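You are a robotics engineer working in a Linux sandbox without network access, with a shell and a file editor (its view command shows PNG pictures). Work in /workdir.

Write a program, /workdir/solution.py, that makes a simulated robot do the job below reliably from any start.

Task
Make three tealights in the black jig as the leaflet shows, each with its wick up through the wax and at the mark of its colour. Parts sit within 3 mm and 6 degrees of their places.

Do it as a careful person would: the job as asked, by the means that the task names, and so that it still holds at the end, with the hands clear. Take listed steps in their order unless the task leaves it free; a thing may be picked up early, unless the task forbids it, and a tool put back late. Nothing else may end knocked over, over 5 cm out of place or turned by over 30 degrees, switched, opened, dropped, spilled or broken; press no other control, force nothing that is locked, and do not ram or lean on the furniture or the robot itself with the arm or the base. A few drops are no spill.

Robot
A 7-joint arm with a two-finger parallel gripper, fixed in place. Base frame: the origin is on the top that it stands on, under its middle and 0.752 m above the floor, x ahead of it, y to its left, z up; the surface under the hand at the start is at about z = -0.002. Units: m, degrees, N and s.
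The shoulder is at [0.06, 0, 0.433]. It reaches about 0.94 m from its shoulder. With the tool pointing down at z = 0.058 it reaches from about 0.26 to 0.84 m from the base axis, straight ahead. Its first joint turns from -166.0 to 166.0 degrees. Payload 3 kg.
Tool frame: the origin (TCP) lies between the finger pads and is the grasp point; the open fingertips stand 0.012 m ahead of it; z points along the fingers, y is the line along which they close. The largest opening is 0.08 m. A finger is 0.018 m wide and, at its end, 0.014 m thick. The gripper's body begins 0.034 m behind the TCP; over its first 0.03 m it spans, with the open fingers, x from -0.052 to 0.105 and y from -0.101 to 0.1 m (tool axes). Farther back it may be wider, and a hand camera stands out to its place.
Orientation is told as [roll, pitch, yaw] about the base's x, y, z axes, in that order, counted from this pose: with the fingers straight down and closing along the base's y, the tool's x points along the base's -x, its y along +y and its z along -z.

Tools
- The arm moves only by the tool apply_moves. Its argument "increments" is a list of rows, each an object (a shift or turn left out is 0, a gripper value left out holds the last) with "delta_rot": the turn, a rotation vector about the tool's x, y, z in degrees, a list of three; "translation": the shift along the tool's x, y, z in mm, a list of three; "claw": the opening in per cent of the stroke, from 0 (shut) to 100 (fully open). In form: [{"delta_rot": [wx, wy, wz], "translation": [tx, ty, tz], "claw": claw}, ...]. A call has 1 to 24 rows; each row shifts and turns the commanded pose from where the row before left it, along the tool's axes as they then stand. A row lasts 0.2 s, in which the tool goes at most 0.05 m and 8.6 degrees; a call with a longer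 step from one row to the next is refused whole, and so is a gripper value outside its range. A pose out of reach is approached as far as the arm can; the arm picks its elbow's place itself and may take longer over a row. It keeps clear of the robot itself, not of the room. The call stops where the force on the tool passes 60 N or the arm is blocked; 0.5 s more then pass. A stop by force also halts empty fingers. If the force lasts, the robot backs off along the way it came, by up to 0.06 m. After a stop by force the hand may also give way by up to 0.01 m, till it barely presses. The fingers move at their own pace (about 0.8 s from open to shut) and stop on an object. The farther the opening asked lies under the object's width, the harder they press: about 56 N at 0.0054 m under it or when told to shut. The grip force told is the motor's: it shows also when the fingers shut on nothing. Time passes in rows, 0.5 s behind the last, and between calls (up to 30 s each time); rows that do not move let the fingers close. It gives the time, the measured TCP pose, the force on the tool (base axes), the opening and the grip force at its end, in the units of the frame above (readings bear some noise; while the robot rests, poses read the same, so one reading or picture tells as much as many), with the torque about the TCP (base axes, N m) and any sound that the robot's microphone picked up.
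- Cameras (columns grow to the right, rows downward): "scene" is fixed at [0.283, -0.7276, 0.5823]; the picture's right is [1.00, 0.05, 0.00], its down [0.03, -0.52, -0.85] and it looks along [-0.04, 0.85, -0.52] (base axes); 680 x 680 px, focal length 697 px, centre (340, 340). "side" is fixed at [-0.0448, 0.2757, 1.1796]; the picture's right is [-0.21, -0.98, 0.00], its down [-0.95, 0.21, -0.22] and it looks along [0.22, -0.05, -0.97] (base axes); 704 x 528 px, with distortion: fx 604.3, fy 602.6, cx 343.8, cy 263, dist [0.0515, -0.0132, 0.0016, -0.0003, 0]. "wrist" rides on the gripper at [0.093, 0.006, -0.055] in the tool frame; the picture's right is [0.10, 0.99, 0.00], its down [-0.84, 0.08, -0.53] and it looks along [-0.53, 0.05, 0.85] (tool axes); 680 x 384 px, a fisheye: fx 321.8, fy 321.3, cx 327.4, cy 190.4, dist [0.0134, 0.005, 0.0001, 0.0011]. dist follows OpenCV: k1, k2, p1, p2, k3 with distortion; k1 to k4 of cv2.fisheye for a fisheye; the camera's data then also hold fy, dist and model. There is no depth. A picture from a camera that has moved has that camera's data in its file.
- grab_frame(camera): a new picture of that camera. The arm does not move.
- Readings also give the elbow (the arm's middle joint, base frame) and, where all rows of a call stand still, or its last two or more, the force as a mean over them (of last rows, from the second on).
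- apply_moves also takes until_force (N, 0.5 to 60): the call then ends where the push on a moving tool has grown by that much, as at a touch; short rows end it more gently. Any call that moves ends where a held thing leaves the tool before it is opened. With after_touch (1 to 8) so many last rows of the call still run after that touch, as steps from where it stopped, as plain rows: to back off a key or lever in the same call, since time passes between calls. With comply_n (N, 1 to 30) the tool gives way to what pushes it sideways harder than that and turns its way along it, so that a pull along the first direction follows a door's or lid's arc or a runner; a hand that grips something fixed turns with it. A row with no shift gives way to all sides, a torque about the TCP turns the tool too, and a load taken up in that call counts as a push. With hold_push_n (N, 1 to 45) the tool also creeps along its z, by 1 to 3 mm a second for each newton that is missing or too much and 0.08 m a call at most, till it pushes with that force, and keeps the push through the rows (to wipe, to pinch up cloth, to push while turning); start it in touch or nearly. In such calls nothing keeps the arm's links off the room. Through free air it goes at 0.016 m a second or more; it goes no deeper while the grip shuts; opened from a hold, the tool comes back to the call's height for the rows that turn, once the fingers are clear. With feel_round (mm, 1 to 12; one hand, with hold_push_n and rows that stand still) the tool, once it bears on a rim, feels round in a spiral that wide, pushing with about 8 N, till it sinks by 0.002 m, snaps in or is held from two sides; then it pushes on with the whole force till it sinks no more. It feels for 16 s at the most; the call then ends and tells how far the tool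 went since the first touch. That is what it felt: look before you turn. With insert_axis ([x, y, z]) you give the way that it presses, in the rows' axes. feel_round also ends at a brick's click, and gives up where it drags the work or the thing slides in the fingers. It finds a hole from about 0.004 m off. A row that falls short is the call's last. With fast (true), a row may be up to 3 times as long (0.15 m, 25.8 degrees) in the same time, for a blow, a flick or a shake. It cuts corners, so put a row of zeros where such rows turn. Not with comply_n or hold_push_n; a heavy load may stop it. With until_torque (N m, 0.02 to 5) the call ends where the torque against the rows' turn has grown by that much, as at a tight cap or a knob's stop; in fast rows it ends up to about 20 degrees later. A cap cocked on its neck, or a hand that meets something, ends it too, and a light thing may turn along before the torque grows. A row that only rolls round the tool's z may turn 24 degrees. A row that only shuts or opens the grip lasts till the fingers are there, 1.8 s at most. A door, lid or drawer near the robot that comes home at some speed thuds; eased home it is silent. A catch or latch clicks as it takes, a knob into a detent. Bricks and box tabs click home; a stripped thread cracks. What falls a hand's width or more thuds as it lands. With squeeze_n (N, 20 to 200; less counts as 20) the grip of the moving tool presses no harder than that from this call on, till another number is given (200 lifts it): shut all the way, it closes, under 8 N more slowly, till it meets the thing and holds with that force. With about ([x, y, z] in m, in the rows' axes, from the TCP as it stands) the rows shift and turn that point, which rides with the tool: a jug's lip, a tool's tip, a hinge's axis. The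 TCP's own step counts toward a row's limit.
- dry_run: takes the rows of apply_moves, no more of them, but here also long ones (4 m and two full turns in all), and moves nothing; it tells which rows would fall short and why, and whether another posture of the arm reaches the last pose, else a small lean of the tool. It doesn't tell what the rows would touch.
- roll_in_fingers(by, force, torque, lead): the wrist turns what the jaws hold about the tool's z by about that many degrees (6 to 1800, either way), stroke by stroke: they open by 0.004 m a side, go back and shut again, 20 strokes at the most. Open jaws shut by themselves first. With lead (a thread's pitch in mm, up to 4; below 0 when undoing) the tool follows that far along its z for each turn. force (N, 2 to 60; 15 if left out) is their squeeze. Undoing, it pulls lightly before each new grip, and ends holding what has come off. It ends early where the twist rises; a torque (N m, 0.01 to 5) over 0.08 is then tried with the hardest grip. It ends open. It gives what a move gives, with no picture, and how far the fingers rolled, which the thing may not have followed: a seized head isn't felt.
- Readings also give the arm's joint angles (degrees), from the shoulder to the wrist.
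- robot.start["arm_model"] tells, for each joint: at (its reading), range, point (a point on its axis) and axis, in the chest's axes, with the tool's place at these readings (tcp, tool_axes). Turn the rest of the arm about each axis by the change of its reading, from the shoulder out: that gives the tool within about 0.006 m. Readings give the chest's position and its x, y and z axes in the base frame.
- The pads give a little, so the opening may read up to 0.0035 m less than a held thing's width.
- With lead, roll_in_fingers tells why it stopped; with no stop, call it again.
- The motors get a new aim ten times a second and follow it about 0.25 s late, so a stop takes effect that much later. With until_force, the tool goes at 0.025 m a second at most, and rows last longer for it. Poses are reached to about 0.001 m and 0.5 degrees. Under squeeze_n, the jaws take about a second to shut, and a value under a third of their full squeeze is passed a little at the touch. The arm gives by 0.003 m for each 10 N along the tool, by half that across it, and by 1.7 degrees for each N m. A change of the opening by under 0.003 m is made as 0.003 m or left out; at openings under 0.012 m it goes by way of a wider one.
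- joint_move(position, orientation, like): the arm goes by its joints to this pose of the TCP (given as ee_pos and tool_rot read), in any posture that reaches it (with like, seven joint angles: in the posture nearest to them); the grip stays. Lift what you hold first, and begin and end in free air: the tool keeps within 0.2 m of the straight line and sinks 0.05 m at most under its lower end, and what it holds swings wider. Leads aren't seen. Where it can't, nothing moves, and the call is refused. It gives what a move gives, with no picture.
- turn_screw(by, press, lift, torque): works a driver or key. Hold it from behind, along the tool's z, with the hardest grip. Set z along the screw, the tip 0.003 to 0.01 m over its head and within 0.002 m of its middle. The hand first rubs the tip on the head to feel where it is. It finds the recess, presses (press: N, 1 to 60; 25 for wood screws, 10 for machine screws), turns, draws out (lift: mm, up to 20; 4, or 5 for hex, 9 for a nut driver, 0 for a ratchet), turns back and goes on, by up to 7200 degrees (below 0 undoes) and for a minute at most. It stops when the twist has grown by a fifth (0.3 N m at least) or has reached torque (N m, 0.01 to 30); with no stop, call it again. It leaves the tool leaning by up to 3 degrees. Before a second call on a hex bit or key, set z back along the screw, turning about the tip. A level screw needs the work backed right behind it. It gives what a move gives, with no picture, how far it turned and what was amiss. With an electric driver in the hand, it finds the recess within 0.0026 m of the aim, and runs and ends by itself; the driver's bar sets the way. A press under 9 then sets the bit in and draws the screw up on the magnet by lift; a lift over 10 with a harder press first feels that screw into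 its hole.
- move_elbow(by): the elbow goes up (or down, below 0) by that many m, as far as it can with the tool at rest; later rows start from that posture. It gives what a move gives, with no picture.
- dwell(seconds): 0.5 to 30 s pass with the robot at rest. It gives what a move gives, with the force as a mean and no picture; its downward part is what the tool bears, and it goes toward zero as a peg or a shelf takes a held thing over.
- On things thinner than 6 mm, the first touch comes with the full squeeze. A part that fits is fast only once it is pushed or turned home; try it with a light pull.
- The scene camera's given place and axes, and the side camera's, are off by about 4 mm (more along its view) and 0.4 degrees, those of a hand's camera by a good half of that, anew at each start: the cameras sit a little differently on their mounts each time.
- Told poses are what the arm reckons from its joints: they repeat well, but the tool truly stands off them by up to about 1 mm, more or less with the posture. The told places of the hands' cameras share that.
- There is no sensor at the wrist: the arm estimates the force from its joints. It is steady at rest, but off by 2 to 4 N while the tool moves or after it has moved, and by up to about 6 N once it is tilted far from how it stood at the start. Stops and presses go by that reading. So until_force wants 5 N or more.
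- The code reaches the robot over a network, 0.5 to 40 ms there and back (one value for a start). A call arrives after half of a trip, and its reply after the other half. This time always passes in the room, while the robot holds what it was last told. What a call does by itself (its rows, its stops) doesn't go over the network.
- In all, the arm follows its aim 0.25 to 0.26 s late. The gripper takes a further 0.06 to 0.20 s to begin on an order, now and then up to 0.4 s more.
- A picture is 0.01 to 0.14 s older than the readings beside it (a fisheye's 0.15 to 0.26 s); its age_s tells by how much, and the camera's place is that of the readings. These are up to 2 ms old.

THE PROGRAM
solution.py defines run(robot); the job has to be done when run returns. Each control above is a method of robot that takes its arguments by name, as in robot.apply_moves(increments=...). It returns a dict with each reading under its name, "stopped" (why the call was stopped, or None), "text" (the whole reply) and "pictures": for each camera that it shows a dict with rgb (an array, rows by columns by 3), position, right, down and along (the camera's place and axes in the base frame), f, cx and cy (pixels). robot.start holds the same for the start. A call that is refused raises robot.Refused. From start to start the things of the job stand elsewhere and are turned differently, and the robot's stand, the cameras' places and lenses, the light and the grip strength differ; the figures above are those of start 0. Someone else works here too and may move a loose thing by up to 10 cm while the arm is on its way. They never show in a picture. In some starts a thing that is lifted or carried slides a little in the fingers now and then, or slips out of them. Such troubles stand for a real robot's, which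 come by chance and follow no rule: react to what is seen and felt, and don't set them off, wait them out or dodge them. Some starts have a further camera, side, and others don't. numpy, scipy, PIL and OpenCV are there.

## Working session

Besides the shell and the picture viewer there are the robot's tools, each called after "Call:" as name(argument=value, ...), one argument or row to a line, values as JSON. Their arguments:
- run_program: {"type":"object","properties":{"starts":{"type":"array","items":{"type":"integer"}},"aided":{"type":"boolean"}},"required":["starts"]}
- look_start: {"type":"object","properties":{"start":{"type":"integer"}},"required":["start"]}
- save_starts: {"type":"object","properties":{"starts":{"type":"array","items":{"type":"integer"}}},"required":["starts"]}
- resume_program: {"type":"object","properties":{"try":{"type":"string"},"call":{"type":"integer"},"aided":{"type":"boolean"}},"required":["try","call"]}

Start 0 reads:
clock: 0.0
ee_pos: [0.4724, -0.0609, 0.2898]
tool_rot: [0.0, 0.1, 0.0]
contact_force: [0.0, 0.0, 0.0]
wrist_torque: [0.0, 0.0, 0.0]
finger_gap: 0.08
gripper_force: 0.1
joint angles: [14.4, -9.1, -23.6, 152.0, -6.1, 36.6, -4.0]
elbow: [0.092, -0.026, 0.7571]
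chest position: [0.0, -0.0, 0.4329]
chest axes: [[1.0, 0.0, 0.0], [0.0, 1.0, 0.0], [0.0, 0.0, 1.0]]
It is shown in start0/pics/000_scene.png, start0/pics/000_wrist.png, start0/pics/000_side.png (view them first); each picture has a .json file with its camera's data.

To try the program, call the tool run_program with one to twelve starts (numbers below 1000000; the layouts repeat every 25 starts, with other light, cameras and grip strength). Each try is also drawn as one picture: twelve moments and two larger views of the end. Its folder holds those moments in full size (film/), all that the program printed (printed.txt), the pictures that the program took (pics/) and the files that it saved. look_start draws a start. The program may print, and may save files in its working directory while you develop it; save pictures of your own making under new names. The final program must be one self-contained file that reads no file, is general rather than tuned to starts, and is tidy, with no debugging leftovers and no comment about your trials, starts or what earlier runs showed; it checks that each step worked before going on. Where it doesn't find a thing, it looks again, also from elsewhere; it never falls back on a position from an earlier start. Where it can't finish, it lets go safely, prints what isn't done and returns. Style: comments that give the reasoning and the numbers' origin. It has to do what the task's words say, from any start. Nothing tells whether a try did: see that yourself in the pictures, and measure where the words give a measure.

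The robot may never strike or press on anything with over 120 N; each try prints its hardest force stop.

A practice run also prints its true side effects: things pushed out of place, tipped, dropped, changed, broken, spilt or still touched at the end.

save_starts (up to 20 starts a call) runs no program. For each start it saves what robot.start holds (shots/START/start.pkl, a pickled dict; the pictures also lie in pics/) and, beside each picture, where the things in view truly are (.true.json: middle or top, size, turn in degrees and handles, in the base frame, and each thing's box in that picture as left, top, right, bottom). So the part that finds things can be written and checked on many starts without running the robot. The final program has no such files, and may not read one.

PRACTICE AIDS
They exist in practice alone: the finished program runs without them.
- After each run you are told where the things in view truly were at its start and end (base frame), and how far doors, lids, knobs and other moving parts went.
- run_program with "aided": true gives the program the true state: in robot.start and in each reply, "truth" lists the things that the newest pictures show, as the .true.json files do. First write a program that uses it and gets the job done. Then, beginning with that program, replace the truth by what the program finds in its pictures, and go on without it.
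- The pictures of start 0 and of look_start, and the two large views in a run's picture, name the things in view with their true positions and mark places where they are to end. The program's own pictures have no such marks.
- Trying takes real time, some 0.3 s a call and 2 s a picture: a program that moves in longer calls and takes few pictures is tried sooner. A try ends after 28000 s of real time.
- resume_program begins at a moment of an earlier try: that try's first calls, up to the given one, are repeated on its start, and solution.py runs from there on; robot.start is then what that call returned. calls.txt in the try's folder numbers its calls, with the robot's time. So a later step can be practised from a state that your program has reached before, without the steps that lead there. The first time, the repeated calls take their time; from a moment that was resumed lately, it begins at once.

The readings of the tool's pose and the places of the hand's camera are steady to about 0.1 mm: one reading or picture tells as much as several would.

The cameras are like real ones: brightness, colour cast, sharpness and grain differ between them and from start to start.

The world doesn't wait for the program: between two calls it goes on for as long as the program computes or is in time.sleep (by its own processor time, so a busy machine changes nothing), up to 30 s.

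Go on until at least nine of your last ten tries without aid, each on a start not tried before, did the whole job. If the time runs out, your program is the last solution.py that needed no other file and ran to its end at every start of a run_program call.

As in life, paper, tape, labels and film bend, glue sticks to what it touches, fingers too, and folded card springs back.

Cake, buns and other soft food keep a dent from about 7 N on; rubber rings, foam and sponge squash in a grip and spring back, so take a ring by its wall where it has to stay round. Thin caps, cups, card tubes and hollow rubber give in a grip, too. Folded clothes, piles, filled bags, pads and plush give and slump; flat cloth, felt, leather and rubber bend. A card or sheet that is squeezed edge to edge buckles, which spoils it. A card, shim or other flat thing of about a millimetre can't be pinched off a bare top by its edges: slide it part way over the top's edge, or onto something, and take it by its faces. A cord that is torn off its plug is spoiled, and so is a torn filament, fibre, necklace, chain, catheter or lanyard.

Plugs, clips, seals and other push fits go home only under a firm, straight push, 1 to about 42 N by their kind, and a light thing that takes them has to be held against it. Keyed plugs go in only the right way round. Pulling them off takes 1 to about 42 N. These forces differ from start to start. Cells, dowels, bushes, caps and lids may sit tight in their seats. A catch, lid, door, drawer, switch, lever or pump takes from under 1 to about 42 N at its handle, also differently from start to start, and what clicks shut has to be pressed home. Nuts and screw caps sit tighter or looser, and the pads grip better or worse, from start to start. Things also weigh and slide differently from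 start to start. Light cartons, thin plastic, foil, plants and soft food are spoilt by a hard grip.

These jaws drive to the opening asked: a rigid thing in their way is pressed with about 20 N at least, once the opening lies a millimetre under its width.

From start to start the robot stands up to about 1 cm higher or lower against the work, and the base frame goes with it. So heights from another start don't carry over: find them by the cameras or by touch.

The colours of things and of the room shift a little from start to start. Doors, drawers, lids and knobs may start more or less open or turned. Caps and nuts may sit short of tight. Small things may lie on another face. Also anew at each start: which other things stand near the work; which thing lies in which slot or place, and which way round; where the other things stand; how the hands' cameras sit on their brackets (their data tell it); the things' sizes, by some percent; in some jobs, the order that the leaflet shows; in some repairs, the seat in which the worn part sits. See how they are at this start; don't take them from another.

```bash
cd /workdir; ls -laR . | head -50; for f in start0/pics/*.json; do echo $f; cat $f; echo; done
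```

```text
.:
total 16
drwxr-xr-x  4 agent agent 4096 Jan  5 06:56 .
drwxr-xr-x 22 root  root  4096 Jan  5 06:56 ..
drwxr-xr-x  2 agent agent 4096 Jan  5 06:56 pics
drwxr-xr-x  3 agent agent 4096 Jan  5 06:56 start0

./pics:
total 8
drwxr-xr-x 2 agent agent 4096 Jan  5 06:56 .
drwxr-xr-x 4 agent agent 4096 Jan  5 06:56 ..

./start0:
total 12
drwxr-xr-x 3 agent agent 4096 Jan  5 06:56 .
drwxr-xr-x 4 agent agent 4096 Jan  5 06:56 ..
drwxr-xr-x 2 agent agent 4096 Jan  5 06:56 pics

./start0/pics:
total 1592
drwxr-xr-x 2 agent agent   4096 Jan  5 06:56 .
drwxr-xr-x 3 agent agent   4096 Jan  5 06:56 ..
-rw-r--r-- 1 agent agent    197 Jan  1  1970 000_scene.json
-rw-r--r-- 1 agent agent 656617 Jan  1  1970 000_scene.png
-rw-r--r-- 1 agent agent    276 Jan  1  1970 000_side.json
-rw-r--r-- 1 agent agent 545549 Jan  1  1970 000_side.png
-rw-r--r-- 1 agent agent    273 Jan  1  1970 000_wrist.json
-rw-r--r-- 1 agent agent 398724 Jan  1  1970 000_wrist.png
start0/pics/000_scene.json
{"position": [0.283, -0.7276, 0.5823], "right": [0.9988, 0.0491, 0.0], "down": [0.0256, -0.5202, -0.8537], "along": [-0.0419, 0.8526, -0.5208], "f": 697.3, "cx": 340.0, "cy": 340.0, "age_s": 0.087}
start0/pics/000_side.json
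{"position": [-0.0448, 0.2757, 1.1796], "right": [-0.2148, -0.9766, 0.0], "down": [-0.952, 0.2094, -0.223], "along": [0.2178, -0.0479, -0.9748], "f": 604.3, "cx": 343.8, "cy": 263.0, "fy": 602.6, "dist": [0.0515, -0.0132, 0.0016, -0.0003, 0], "model": "radial", "age_s": 0.08}
start0/pics/000_wrist.json
{"position": [0.3791, -0.0542, 0.3446], "right": [-0.0996, 0.995, -0.0013], "down": [0.8432, 0.0852, 0.5308], "along": [0.5282, 0.0517, -0.8475], "f": 321.8, "cx": 327.4, "cy": 190.4, "fy": 321.3, "dist": [0.0134, 0.005, 0.0001, 0.0011], "model": "fisheye", "age_s": 0.211}
```

View /workdir/start0/pics/000_scene.png

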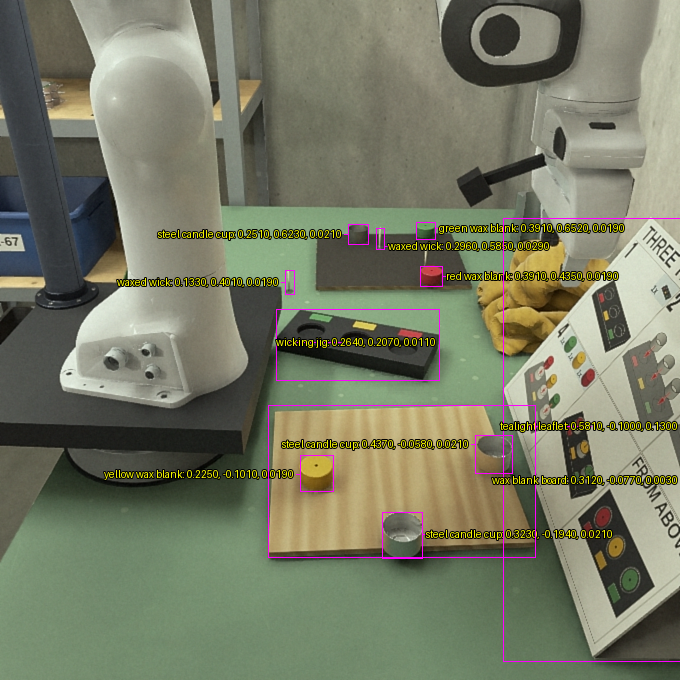

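View /workdir/start0/pics/000_wrist.png

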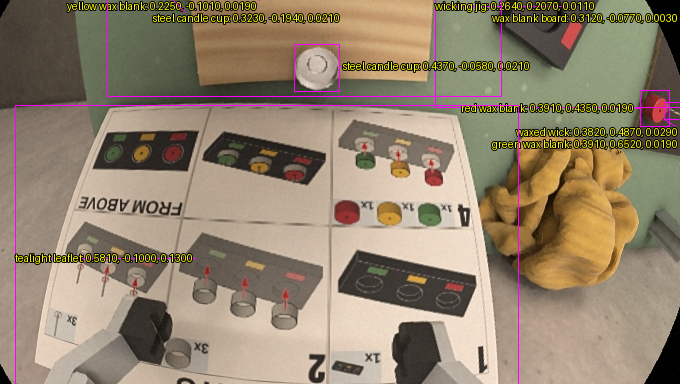

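View /workdir/start0/pics/000_side.png

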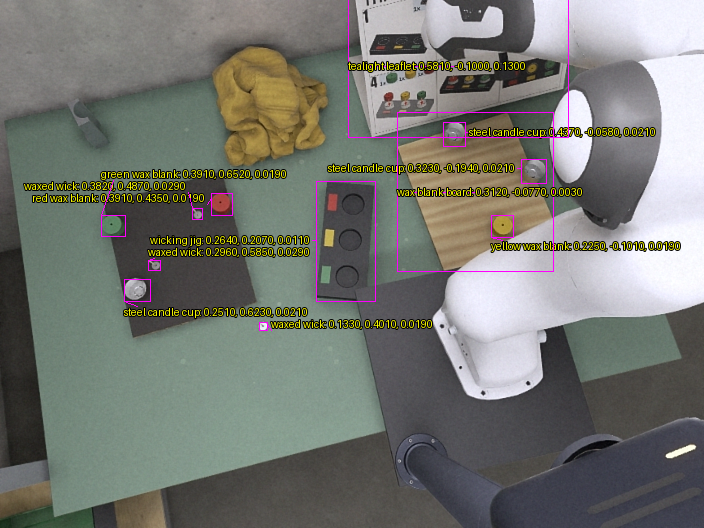

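Call:
save_starts(
  starts=[0,1,2,3,4,5,6,7,8,9,10,11,12,13,14,15,16,17,18,19],
)

```text
shots/0: start.pkl, pics/000_scene.true.json, pics/000_wrist.true.json, pics/000_side.true.json
shots/1: start.pkl, pics/000_scene.true.json, pics/000_wrist.true.json, pics/000_side.true.json
shots/2: start.pkl, pics/000_scene.true.json, pics/000_wrist.true.json, pics/000_side.true.json
shots/3: start.pkl, pics/000_scene.true.json, pics/000_wrist.true.json, pics/000_side.true.json
shots/4: start.pkl, pics/000_scene.true.json, pics/000_wrist.true.json, pics/000_side.true.json
shots/5: start.pkl, pics/000_scene.true.json, pics/000_wrist.true.json, pics/000_side.true.json
shots/6: start.pkl, pics/000_scene.true.json, pics/000_wrist.true.json, pics/000_side.true.json
shots/7: start.pkl, pics/000_scene.true.json, pics/000_wrist.true.json, pics/000_side.true.json
shots/8: start.pkl, pics/000_scene.true.json, pics/000_wrist.true.json, pics/000_side.true.json
shots/9: start.pkl, pics/000_scene.true.json, pics/000_wrist.true.json, pics/000_side.true.json
shots/10: start.pkl, pics/000_scene.true.json, pics/000_wrist.true.json, pics/000_side.true.json
shots/11: start.pkl, pics/000_scene.true.json, pics/000_wrist.true.json, pics/000_side.true.json
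shots/12: start.pkl, pics/000_scene.true.json, pics/000_wrist.true.json, pics/000_side.true.json
shots/13: start.pkl, pics/000_scene.true.json, pics/000_wrist.true.json, pics/000_side.true.json
shots/14: start.pkl, pics/000_scene.true.json, pics/000_wrist.true.json, pics/000_side.true.json
shots/15: start.pkl, pics/000_scene.true.json, pics/000_wrist.true.json, pics/000_side.true.json
shots/16: start.pkl, pics/000_scene.true.json, pics/000_wrist.true.json, pics/000_side.true.json
shots/17: start.pkl, pics/000_scene.true.json, pics/000_wrist.true.json, pics/000_side.true.json
shots/18: start.pkl, pics/000_scene.true.json, pics/000_wrist.true.json, pics/000_side.true.json
shots/19: start.pkl, pics/000_scene.true.json, pics/000_wrist.true.json, pics/000_side.true.json
```

```bash
cd /workdir; ls -R shots | head -40; for f in shots/0/pics/*.true.json; do echo $f; cat $f; echo; done; nproc; free -g; python3 -c "import cv2,scipy,numpy,sys;print(cv2.__version__,scipy.__version__,numpy.__version__,sys.version)"; pip list 2>/dev/null
```

```text
shots:
0
1
10
11
12
13
14
15
16
17
18
19
2
3
4
5
6
7
8
9

shots/0:
pics
start.pkl

shots/0/pics:
000_scene.json
000_scene.png
000_scene.true.json
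000_side.json
000_side.png
000_side.true.json
000_wrist.json
000_wrist.png
000_wrist.true.json

shots/1:
pics
start.pkl
shots/0/pics/000_scene.true.json
{"time_s": 0.0, "things": [{"name": "wicking jig", "centre": [0.264, 0.207, 0.011], "size": [0.235, 0.096, 0.027], "yaw": 163.0, "tilt": 0, "foot_top_z": [-0.002, 0.025], "box": [276, 309, 439, 380]}, {"name": "steel candle cup", "centre": [0.251, 0.623, 0.021], "size": [0.042, 0.042, 0.026], "yaw": 148.0, "tilt": 0, "foot_top_z": [0.008, 0.034], "box": [348, 224, 368, 244]}, {"name": "waxed wick", "centre": [0.133, 0.401, 0.019], "size": [0.016, 0.016, 0.043], "yaw": 68.0, "tilt": 0, "foot_top_z": [-0.002, 0.04], "box": [285, 270, 294, 294]}, {"name": "red wax blank", "centre": [0.391, 0.435, 0.019], "size": [0.039, 0.039, 0.022], "yaw": -86.0, "tilt": 0, "foot_top_z": [0.008, 0.03], "box": [420, 266, 442, 286]}, {"name": "steel candle cup", "centre": [0.437, -0.058, 0.021], "size": [0.042, 0.042, 0.026], "yaw": -163.0, "tilt": 0, "foot_top_z": [0.008, 0.034], "box": [475, 435, 512, 473]}, {"name": "waxed wick", "centre": [0.296, 0.585, 0.029], "size": [0.016, 0.016, 0.043], "yaw": 73.0, "tilt": 0, "foot_top_z": [0.008, 0.051], "box": [376, 228, 384, 249]}, {"name": "yellow wax blank", "centre": [0.225, -0.101, 0.019], "size": [0.039, 0.039, 0.022], "yaw": -10.0, "tilt": 0, "foot_top_z": [0.008, 0.03], "box": [300, 455, 333, 491]}, {"name": "steel candle cup", "centre": [0.323, -0.194, 0.021], "size": [0.042, 0.042, 0.026], "yaw": 44.0, "tilt": 0, "foot_top_z": [0.008, 0.034], "box": [382, 512, 422, 558]}, {"name": "waxed wick", "centre": [0.382, 0.487, 0.029], "size": [0.016, 0.016, 0.043], "yaw": -120.0, "tilt": 0, "foot_top_z": [0.008, 0.051]}, {"name": "green wax blank", "centre": [0.391, 0.652, 0.019], "size": [0.039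, 0.039, 0.022], "yaw": -132.0, "tilt": 0, "foot_top_z": [0.008, 0.03], "box": [416, 222, 435, 239]}, {"name": "tealight leaflet", "centre": [0.581, -0.1, 0.13], "size": [0.42, 0.193, 0.265], "yaw": -87.0, "tilt": 0, "foot_top_z": [-0.002, 0.263], "box": [503, 218, 680, 661]}, {"name": "wax blank board", "centre": [0.312, -0.077, 0.003], "size": [0.245, 0.285, 0.01], "yaw": -84.0, "tilt": 0, "foot_top_z": [-0.002, 0.008], "box": [268, 405, 535, 557]}]}
shots/0/pics/000_side.true.json
{"time_s": 0.0, "things": [{"name": "wicking jig", "centre": [0.264, 0.207, 0.011], "size": [0.235, 0.096, 0.027], "yaw": 163.0, "tilt": 0, "foot_top_z": [-0.002, 0.025], "box": [316, 181, 375, 301]}, {"name": "steel candle cup", "centre": [0.251, 0.623, 0.021], "size": [0.042, 0.042, 0.026], "yaw": 148.0, "tilt": 0, "foot_top_z": [0.008, 0.034], "box": [124, 279, 150, 301]}, {"name": "waxed wick", "centre": [0.133, 0.401, 0.019], "size": [0.016, 0.016, 0.043], "yaw": 68.0, "tilt": 0, "foot_top_z": [-0.002, 0.04], "box": [259, 322, 267, 330]}, {"name": "red wax blank", "centre": [0.391, 0.435, 0.019], "size": [0.039, 0.039, 0.022], "yaw": -86.0, "tilt": 0, "foot_top_z": [0.008, 0.03], "box": [211, 193, 232, 215]}, {"name": "steel candle cup", "centre": [0.437, -0.058, 0.021], "size": [0.042, 0.042, 0.026], "yaw": -163.0, "tilt": 0, "foot_top_z": [0.008, 0.034], "box": [443, 122, 465, 146]}, {"name": "waxed wick", "centre": [0.296, 0.585, 0.029], "size": [0.016, 0.016, 0.043], "yaw": 73.0, "tilt": 0, "foot_top_z": [0.008, 0.051], "box": [148, 260, 160, 270]}, {"name": "yellow wax blank", "centre": [0.225, -0.101, 0.019], "size": [0.039, 0.039, 0.022], "yaw": -10.0, "tilt": 0, "foot_top_z": [0.008, 0.03], "box": [491, 215, 513, 237]}, {"name": "steel candle cup", "centre": [0.323, -0.194, 0.021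], "size": [0.042, 0.042, 0.026], "yaw": 44.0, "tilt": 0, "foot_top_z": [0.008, 0.034], "box": [521, 159, 546, 183]}, {"name": "waxed wick", "centre": [0.382, 0.487, 0.029], "size": [0.016, 0.016, 0.043], "yaw": -120.0, "tilt": 0, "foot_top_z": [0.008, 0.051], "box": [192, 208, 202, 219]}, {"name": "green wax blank", "centre": [0.391, 0.652, 0.019], "size": [0.039, 0.039, 0.022], "yaw": -132.0, "tilt": 0, "foot_top_z": [0.008, 0.03], "box": [101, 215, 125, 236]}, {"name": "tealight leaflet", "centre": [0.581, -0.1, 0.13], "size": [0.42, 0.193, 0.265], "yaw": -87.0, "tilt": 0, "foot_top_z": [-0.002, 0.263], "box": [348, -5, 568, 137]}, {"name": "wax blank board", "centre": [0.312, -0.077, 0.003], "size": [0.245, 0.285, 0.01], "yaw": -84.0, "tilt": 0, "foot_top_z": [-0.002, 0.008], "box": [397, 112, 553, 271]}]}
shots/0/pics/000_wrist.true.json
{"time_s": 0.0, "things": [{"name": "wicking jig", "centre": [0.264, 0.207, 0.011], "size": [0.235, 0.096, 0.027], "yaw": 163.0, "tilt": 0, "foot_top_z": [-0.002, 0.025], "box": [435, -175, 694, 107]}, {"name": "steel candle cup", "centre": [0.251, 0.623, 0.021], "size": [0.042, 0.042, 0.026], "yaw": 148.0, "tilt": 0, "foot_top_z": [0.008, 0.034]}, {"name": "waxed wick", "centre": [0.133, 0.401, 0.019], "size": [0.016, 0.016, 0.043], "yaw": 68.0, "tilt": 0, "foot_top_z": [-0.002, 0.04]}, {"name": "red wax blank", "centre": [0.391, 0.435, 0.019], "size": [0.039, 0.039, 0.022], "yaw": -86.0, "tilt": 0, "foot_top_z": [0.008, 0.03], "box": [640, 90, 669, 126]}, {"name": "steel candle cup", "centre": [0.437, -0.058, 0.021], "size": [0.042, 0.042, 0.026], "yaw": -163.0, "tilt": 0, "foot_top_z": [0.008, 0.034], "box": [294, 44, 339, 91]}, {"name": "waxed wick", "centre": [0.296, 0.585, 0.029], "size": [0.016, 0.016, 0.043], "yaw": 73.0, "tilt":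 0, "foot_top_z": [0.008, 0.051]}, {"name": "yellow wax blank", "centre": [0.225, -0.101, 0.019], "size": [0.039, 0.039, 0.022], "yaw": -10.0, "tilt": 0, "foot_top_z": [0.008, 0.03], "box": [263, -166, 315, -120]}, {"name": "steel candle cup", "centre": [0.323, -0.194, 0.021], "size": [0.042, 0.042, 0.026], "yaw": 44.0, "tilt": 0, "foot_top_z": [0.008, 0.034], "box": [153, -77, 217, -19]}, {"name": "waxed wick", "centre": [0.382, 0.487, 0.029], "size": [0.016, 0.016, 0.043], "yaw": -120.0, "tilt": 0, "foot_top_z": [0.008, 0.051], "box": [664, 102, 686, 119]}, {"name": "green wax blank", "centre": [0.391, 0.652, 0.019], "size": [0.039, 0.039, 0.022], "yaw": -132.0, "tilt": 0, "foot_top_z": [0.008, 0.03], "box": [695, 125, 701, 142]}, {"name": "tealight leaflet", "centre": [0.581, -0.1, 0.13], "size": [0.42, 0.193, 0.265], "yaw": -87.0, "tilt": 0, "foot_top_z": [-0.002, 0.263], "box": [15, 105, 518, 406]}, {"name": "wax blank board", "centre": [0.312, -0.077, 0.003], "size": [0.245, 0.285, 0.01], "yaw": -84.0, "tilt": 0, "foot_top_z": [-0.002, 0.008], "box": [107, -174, 501, 96]}]}
2
               total        used        free      shared  buff/cache   available
Mem:               3           0           3           0           0           3
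Swap:              0           0           0
4.12.0 1.16.1 2.3.5 3.13.15 (main, Aug  5 2026, 12:25:43) [GCC 15.3.0]
```

Call:
save_starts(
  starts=[20,21,22,23,24,25,26,27,28,29,30,31,32,33,34,35,36,37,38,39],
)

```text
shots/20: start.pkl, pics/000_scene.true.json, pics/000_wrist.true.json, pics/000_side.true.json
shots/21: start.pkl, pics/000_scene.true.json, pics/000_wrist.true.json, pics/000_side.true.json
shots/22: start.pkl, pics/000_scene.true.json, pics/000_wrist.true.json, pics/000_side.true.json
shots/23: start.pkl, pics/000_scene.true.json, pics/000_wrist.true.json, pics/000_side.true.json
shots/24: start.pkl, pics/000_scene.true.json, pics/000_wrist.true.json, pics/000_side.true.json
shots/25: start.pkl, pics/000_scene.true.json, pics/000_wrist.true.json, pics/000_side.true.json
shots/26: start.pkl, pics/000_scene.true.json, pics/000_wrist.true.json, pics/000_side.true.json
shots/27: start.pkl, pics/000_scene.true.json, pics/000_wrist.true.json, pics/000_side.true.json
shots/28: start.pkl, pics/000_scene.true.json, pics/000_wrist.true.json, pics/000_side.true.json
shots/29: start.pkl, pics/000_scene.true.json, pics/000_wrist.true.json, pics/000_side.true.json
shots/30: start.pkl, pics/000_scene.true.json, pics/000_wrist.true.json, pics/000_side.true.json
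shots/31: start.pkl, pics/000_scene.true.json, pics/000_wrist.true.json, pics/000_side.true.json
shots/32: start.pkl, pics/000_scene.true.json, pics/000_wrist.true.json, pics/000_side.true.json
shots/33: start.pkl, pics/000_scene.true.json, pics/000_wrist.true.json, pics/000_side.true.json
shots/34: start.pkl, pics/000_scene.true.json, pics/000_wrist.true.json, pics/000_side.true.json
shots/35: start.pkl, pics/000_scene.true.json, pics/000_wrist.true.json, pics/000_side.true.json
shots/36: start.pkl, pics/000_scene.true.json, pics/000_wrist.true.json, pics/000_side.true.json
shots/37: start.pkl, pics/000_scene.true.json, pics/000_wrist.true.json, pics/000_side.true.json
shots/38: start.pkl, pics/000_scene.true.json, pics/000_wrist.true.json, pics/000_side.true.json
shots/39: start.pkl, pics/000_scene.true.json, pics/000_wrist.true.json, pics/000_side.true.json
```

```bash
cd /workdir; mkdir -p my; cat > my/m.py <<'E'
import sys,cv2,numpy as np
def mont(files,out,cols=3,scale=1):
    ims=[cv2.imread(f) if isinstance(f,str) else f for f in files]
    ims=[i for i in ims if i is not None]
    h=max(i.shape[0] for i in ims);w=max(i.shape[1] for i in ims)
    rows=(len(ims)+cols-1)//cols
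    M=np.zeros((rows*h,cols*w,3),np.uint8)
    for k,i in enumerate(ims):
        M[k//cols*h:k//cols*h+i.shape[0],k%cols*w:k%cols*w+i.shape[1]]=i
    if scale!=1: M=cv2.resize(M,None,fx=scale,fy=scale,interpolation=cv2.INTER_AREA if scale<1 else cv2.INTER_CUBIC)
    cv2.imwrite(out,M)
if __name__=="__main__":
    mont(sys.argv[4:],sys.argv[1],int(sys.argv[2]),float(sys.argv[3]))
E
python3 my/m.py my/a.png 3 0.95 shots/{1,2,3,4,5,6}/pics/000_scene.png
python3 my/m.py my/b.png 3 0.95 shots/{1,2,3,4,5,6,7,8,9}/pics/000_side.png
python3 -c "
import cv2
i=cv2.imread('shots/0/pics/000_wrist.png')[::-1,::-1]
cv2.imwrite('my/c.png',cv2.resize(i,None,fx=2.5,fy=2.5,interpolation=cv2.INTER_CUBIC))
import pickle
d=pickle.load(open('shots/0/start.pkl','rb'))
for k,v in d.items():
    if k!='pictures': print(k,repr(v))
    else:
        for c in v: print(c,{a:(b if a!='rgb' else b.shape) for a,b in v[c].items()})
"
```

```text
stopped None
text 'clock: 0.0\nee_pos: [0.4724, -0.0609, 0.2898]\ntool_rot: [0.0, 0.1, 0.0]\ncontact_force: [0.0, 0.0, 0.0]\nwrist_torque: [0.0, 0.0, 0.0]\nfinger_gap: 0.08\ngripper_force: 0.1\njoint angles: [14.4, -9.1, -23.6, 152.0, -6.1, 36.6, -4.0]\nelbow: [0.092, -0.026, 0.7571]\nchest position: [0.0, -0.0, 0.4329]\nchest axes: [[1.0, 0.0, 0.0], [0.0, 1.0, 0.0], [0.0, 0.0, 1.0]]'
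clock 0.0
ee_pos [0.4724, -0.0609, 0.2898]
tool_rot [0.0, 0.1, 0.0]
contact_force [0.0, 0.0, 0.0]
wrist_torque [0.0, 0.0, 0.0]
finger_gap 0.08
gripper_force 0.1
joint angles [14.4, -9.1, -23.6, 152.0, -6.1, 36.6, -4.0]
elbow [0.092, -0.026, 0.7571]
chest position [0.0, -0.0, 0.4329]
chest axes [[1.0, 0.0, 0.0], [0.0, 1.0, 0.0], [0.0, 0.0, 1.0]]
scene {'position': array([ 0.283 , -0.7276,  0.5823]), 'right': array([0.9988, 0.0491, 0.    ]), 'down': array([ 0.0256, -0.5202, -0.8537]), 'along': array([-0.0419,  0.8526, -0.5208]), 'f': 697.3, 'cx': 340.0, 'cy': 340.0, 'age_s': 0.087, 'rgb': (680, 680, 3)}
wrist {'position': array([ 0.3791, -0.0542,  0.3446]), 'right': array([-0.0996,  0.995 , -0.0013]), 'down': array([0.8432, 0.0852, 0.5308]), 'along': array([ 0.5282,  0.0517, -0.8475]), 'f': 321.8, 'cx': 327.4, 'cy': 190.4, 'fy': 321.3, 'dist': array([0.0134, 0.005 , 0.0001, 0.0011]), 'model': 'fisheye', 'age_s': 0.211, 'rgb': (384, 680, 3)}
side {'position': array([-0.0448,  0.2757,  1.1796]), 'right': array([-0.2148, -0.9766,  0.    ]), 'down': array([-0.952 ,  0.2094, -0.223 ]), 'along': array([ 0.2178, -0.0479, -0.9748]), 'f': 604.3, 'cx': 343.8, 'cy': 263.0, 'fy': 602.6, 'dist': array([ 0.0515, -0.0132,  0.0016, -0.0003,  0.    ]), 'model': 'radial', 'age_s': 0.08, 'rgb': (528, 704, 3)}
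arm_model {'at': [14.45, -9.13, -23.59, 152.04, -6.13, 36.59, -3.98], 'range': [[-164.0, 164.0], [-99.0, 99.0], [-164.0, 164.0], [6.0, 174.0], [-164.0, 164.0], [-33.0, 179.0], [-209.0, 119.0]], 'point': [[0.06, 0.0, 0.0], [0.06, 0.0, 0.0], [0.0114, -0.0125, 0.312], [0.0919, -0.0259, 0.324], [0.385, -0.0549, 0.0641], [0.385, -0.0549, 0.0641], [0.4726, -0.0609, -0.043]], 'axis': [[0.0, 0.0, 1.0], [-0.2495, 0.9684, 0.0], [-0.1537, -0.0396, 0.9873], [0.154, 0.986, 0.0635], [0.5933, -0.0409, -0.8039], [0.0688, 0.9976, 0.0], [-0.0016, 0.0002, -1.0]], 'slides': [False, False, False, False, False, False, False], 'tcp': [0.4724, -0.0609, -0.143], 'tool_axes': [[-1.0, -0.0006, 0.0016], [-0.0006, 1.0, 0.0002], [-0.0016, 0.0002, -1.0]]}
```

View /workdir/my/c.png

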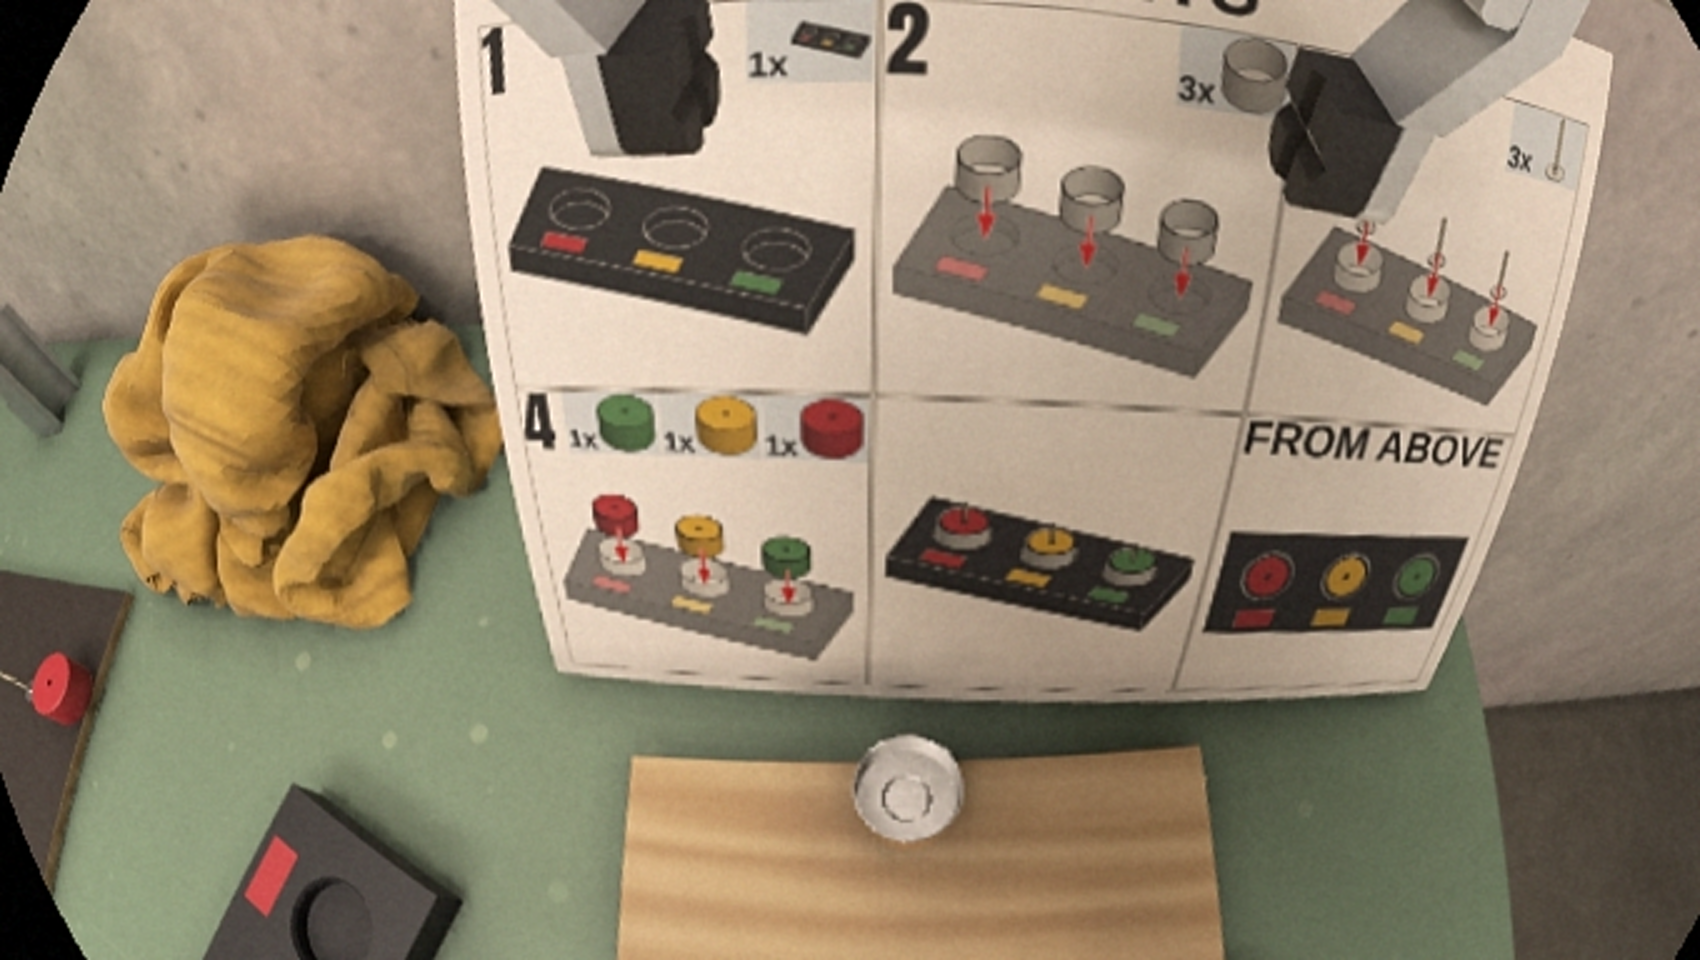

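View /workdir/my/a.png

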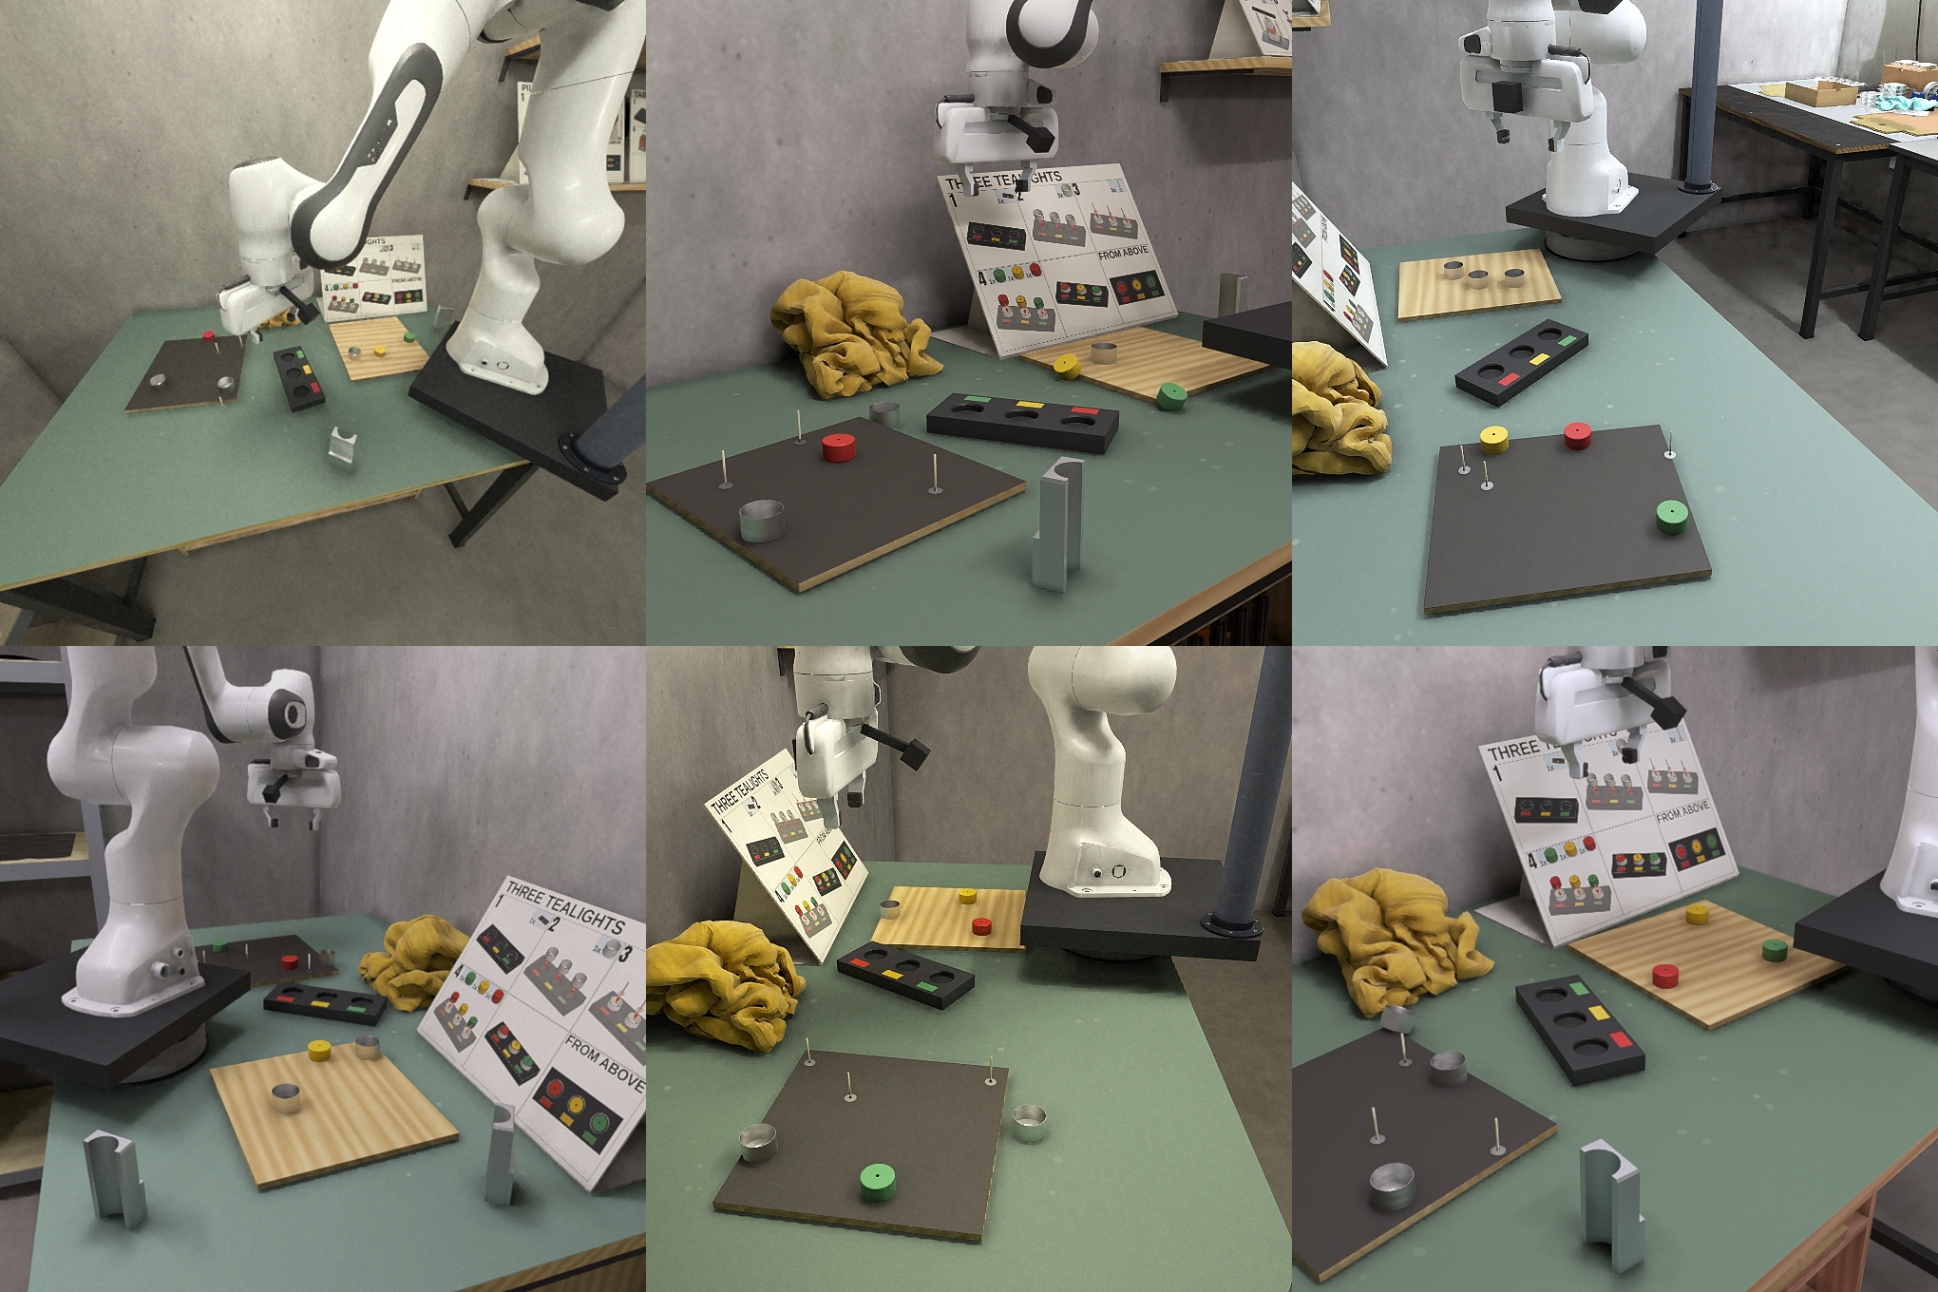

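View /workdir/my/b.png

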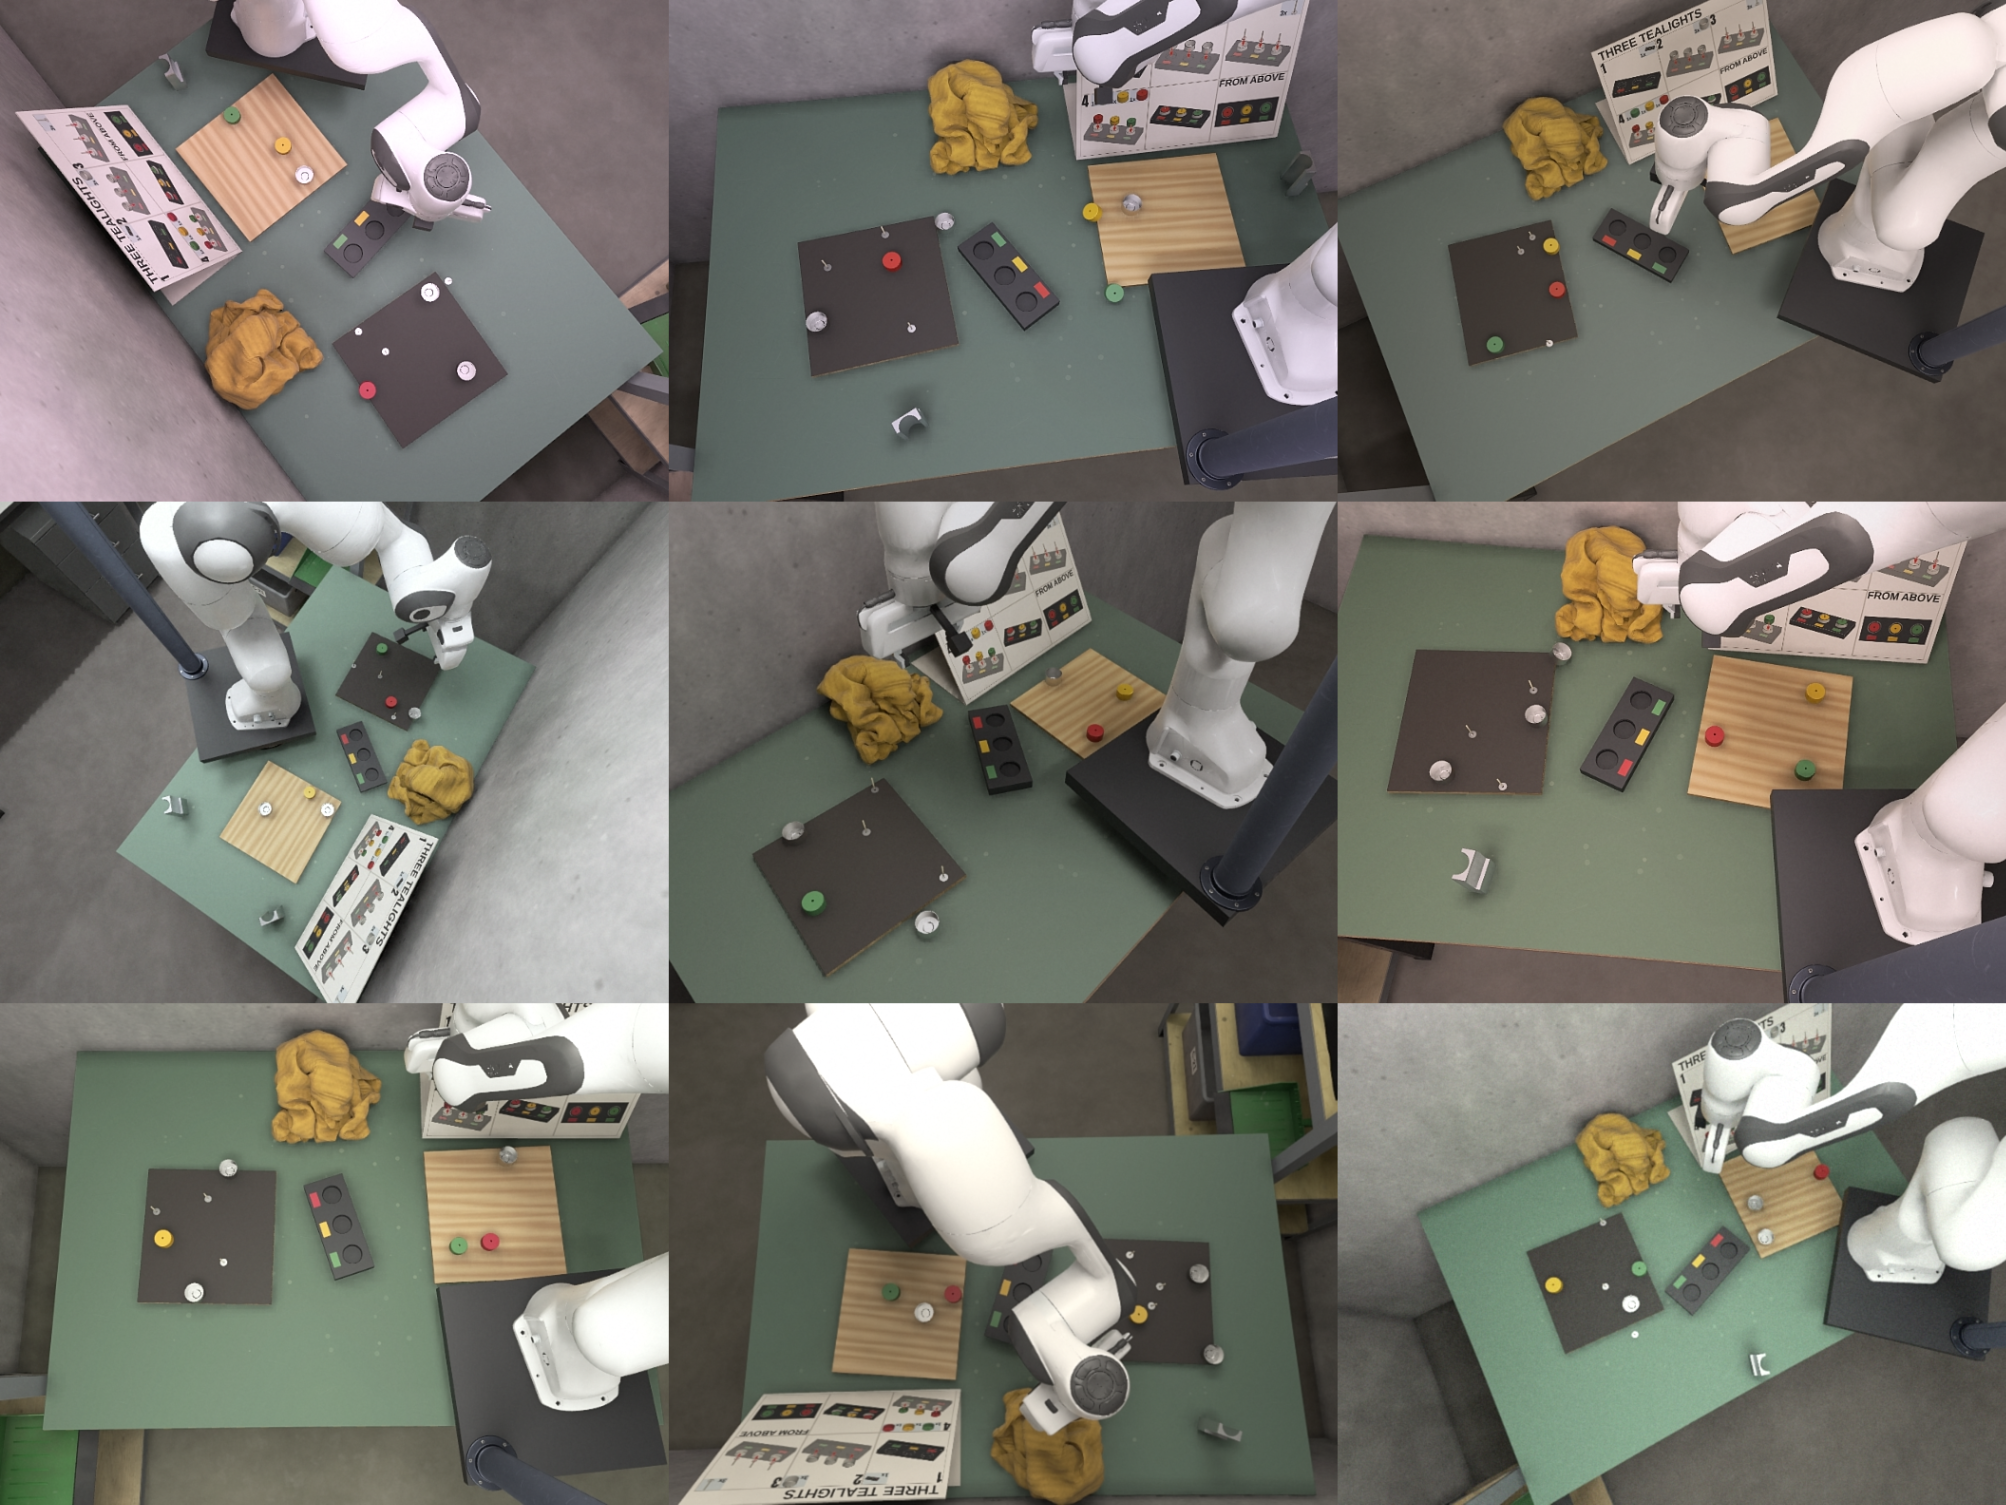

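```bash
cd /workdir; cat > my/tr.py <<'E'
import json,glob,pickle,numpy as np
def truth(s):
    T={}
    for f in glob.glob(f'/workdir/shots/{s}/pics/*.true.json'):
        for t in json.load(open(f))['things']:
            T[(t['name'],tuple(t['centre']))]=t
    return list(T.values())
def start(s): return pickle.load(open(f'/workdir/shots/{s}/start.pkl','rb'))
E
python3 -c "
import sys;sys.path.insert(0,'my')
from tr import *
ab={'wicking jig':'J','steel candle cup':'c','waxed wick':'w','red wax blank':'R','green wax blank':'G','yellow wax blank':'Y','tealight leaflet':'L','wax blank board':'B'}
for s in list(range(28)):
    d=start(s);T=truth(s)
    print(s,d['ee_pos'],d['tool_rot'],list(d['pictures']),d['chest position'])
    print('   ',' '.join(f\"{ab.get(t['name'],t['name'])}({t['centre'][0]*1000:.0f},{t['centre'][1]*1000:.0f},{t['foot_top_z'][0]*1000:.0f}{',T%d'%t['tilt'] if t['tilt'] else ''})\" for t in sorted(T,key=lambda t:ab.get(t['name'],t['name']))))
"
```

```text
0 [0.4724, -0.0609, 0.2898] [0.0, 0.1, 0.0] ['scene', 'wrist', 'side'] [0.0, -0.0, 0.4329]
    B(312,-77,-2) G(391,652,8) J(264,207,-2) L(581,-100,-2) R(391,435,8) Y(225,-101,8) c(251,623,8) c(437,-58,8) c(323,-194,8) w(133,401,-2) w(296,585,8) w(382,487,8)
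1 [0.3948, 0.3796, 0.2452] [-0.1, 0.0, 0.0] ['scene', 'wrist', 'side'] [0.0, 0.0001, 0.4331]
    B(326,22,0) G(252,-61,11) J(430,297,0) R(774,361,11) Y(294,65,11) c(541,449,11) c(687,558,11) c(349,127,11) cup and wick board(686,458,0) mould half(193,412,0) w(506,487,0) w(687,383,11) w(658,317,11)
2 [0.4538, 0.3023, 0.2558] [0.0, 0.0, 0.0] ['scene', 'wrist', 'side'] [0.0001, -0.0001, 0.4331]Traceback (most recent call last):
  File "<string>", line 8, in <module>
    print('   ',' '.join(f"{ab.get(t['name'],t['name'])}({t['centre'][0]*1000:.0f},{t['centre'][1]*1000:.0f},{t['foot_top_z'][0]*1000:.0f}{',T%d'%t['tilt'] if t['tilt'] else ''})" for t in sorted(T,key=lambda t:ab.get(t['name'],t['name']))))
                ~~~~~~~~^^^^^^^^^^^^^^^^^^^^^^^^^^^^^^^^^^^^^^^^^^^^^^^^^^^^^^^^^^^^^^^^^^^^^^^^^^^^^^^^^^^^^^^^^^^^^^^^^^^^^^^^^^^^^^^^^^^^^^^^^^^^^^^^^^^^^^^^^^^^^^^^^^^^^^^^^^^^^^^^^^^^^^^^^^^^^^^^^^^^^^^^^^^^^^^^^^^^^^^^^^^^^^^^^^^^^^^^
  File "<string>", line 8, in <genexpr>
    print('   ',' '.join(f"{ab.get(t['name'],t['name'])}({t['centre'][0]*1000:.0f},{t['centre'][1]*1000:.0f},{t['foot_top_z'][0]*1000:.0f}{',T%d'%t['tilt'] if t['tilt'] else ''})" for t in sorted(T,key=lambda t:ab.get(t['name'],t['name']))))
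                                                                                                              ~^^^^^^^^^^^^^^
KeyError: 'foot_top_z'
```

```bash
cd /workdir; python3 -c "
import sys;sys.path.insert(0,'my')
from tr import *
from scipy.spatial.transform import Rotation as Ro
for s in list(range(40)):
    d=start(s);T=truth(s)
    g=lambda n:[t for t in T if n in t['name']][0]
    w=d['pictures']['wrist']
    R=Ro.from_euler('xyz',d['tool_rot'],degrees=True).as_matrix()@np.diag([-1,1,-1])
    print(s,g('jig')['size'],g('jig')['yaw'],g('cup')['size'][1:],g('waxed')['size'][1:],g('red')['size'][1:],g('leaf')['yaw'],w['rgb'].shape[:2],w['f'],w.get('model'),np.round(R.T@(w['position']-d['ee_pos']),3),np.round(R.T@w['along'],2),np.round(R.T@w['right'],2))
"
```

```text
0 [0.235, 0.096, 0.027] 163.0 [0.042, 0.026] [0.016, 0.043] [0.039, 0.022] -87.0 (384, 680) 321.8 fisheye [ 0.093  0.007 -0.055] [-0.53  0.05  0.85] [0.1 1.  0. ]Traceback (most recent call last):
  File "<string>", line 10, in <module>
    print(s,g('jig')['size'],g('jig')['yaw'],g('cup')['size'][1:],g('waxed')['size'][1:],g('red')['size'][1:],g('leaf')['yaw'],w['rgb'].shape[:2],w['f'],w.get('model'),np.round(R.T@(w['position']-d['ee_pos']),3),np.round(R.T@w['along'],2),np.round(R.T@w['right'],2))
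                                                                                                              ~^^^^^^^^
  File "<string>", line 7, in <lambda>
    g=lambda n:[t for t in T if n in t['name']][0]
               ~~~~~~~~~~~~~~~~~~~~~~~~~~~~~~~~^^^
IndexError: list index out of range
```

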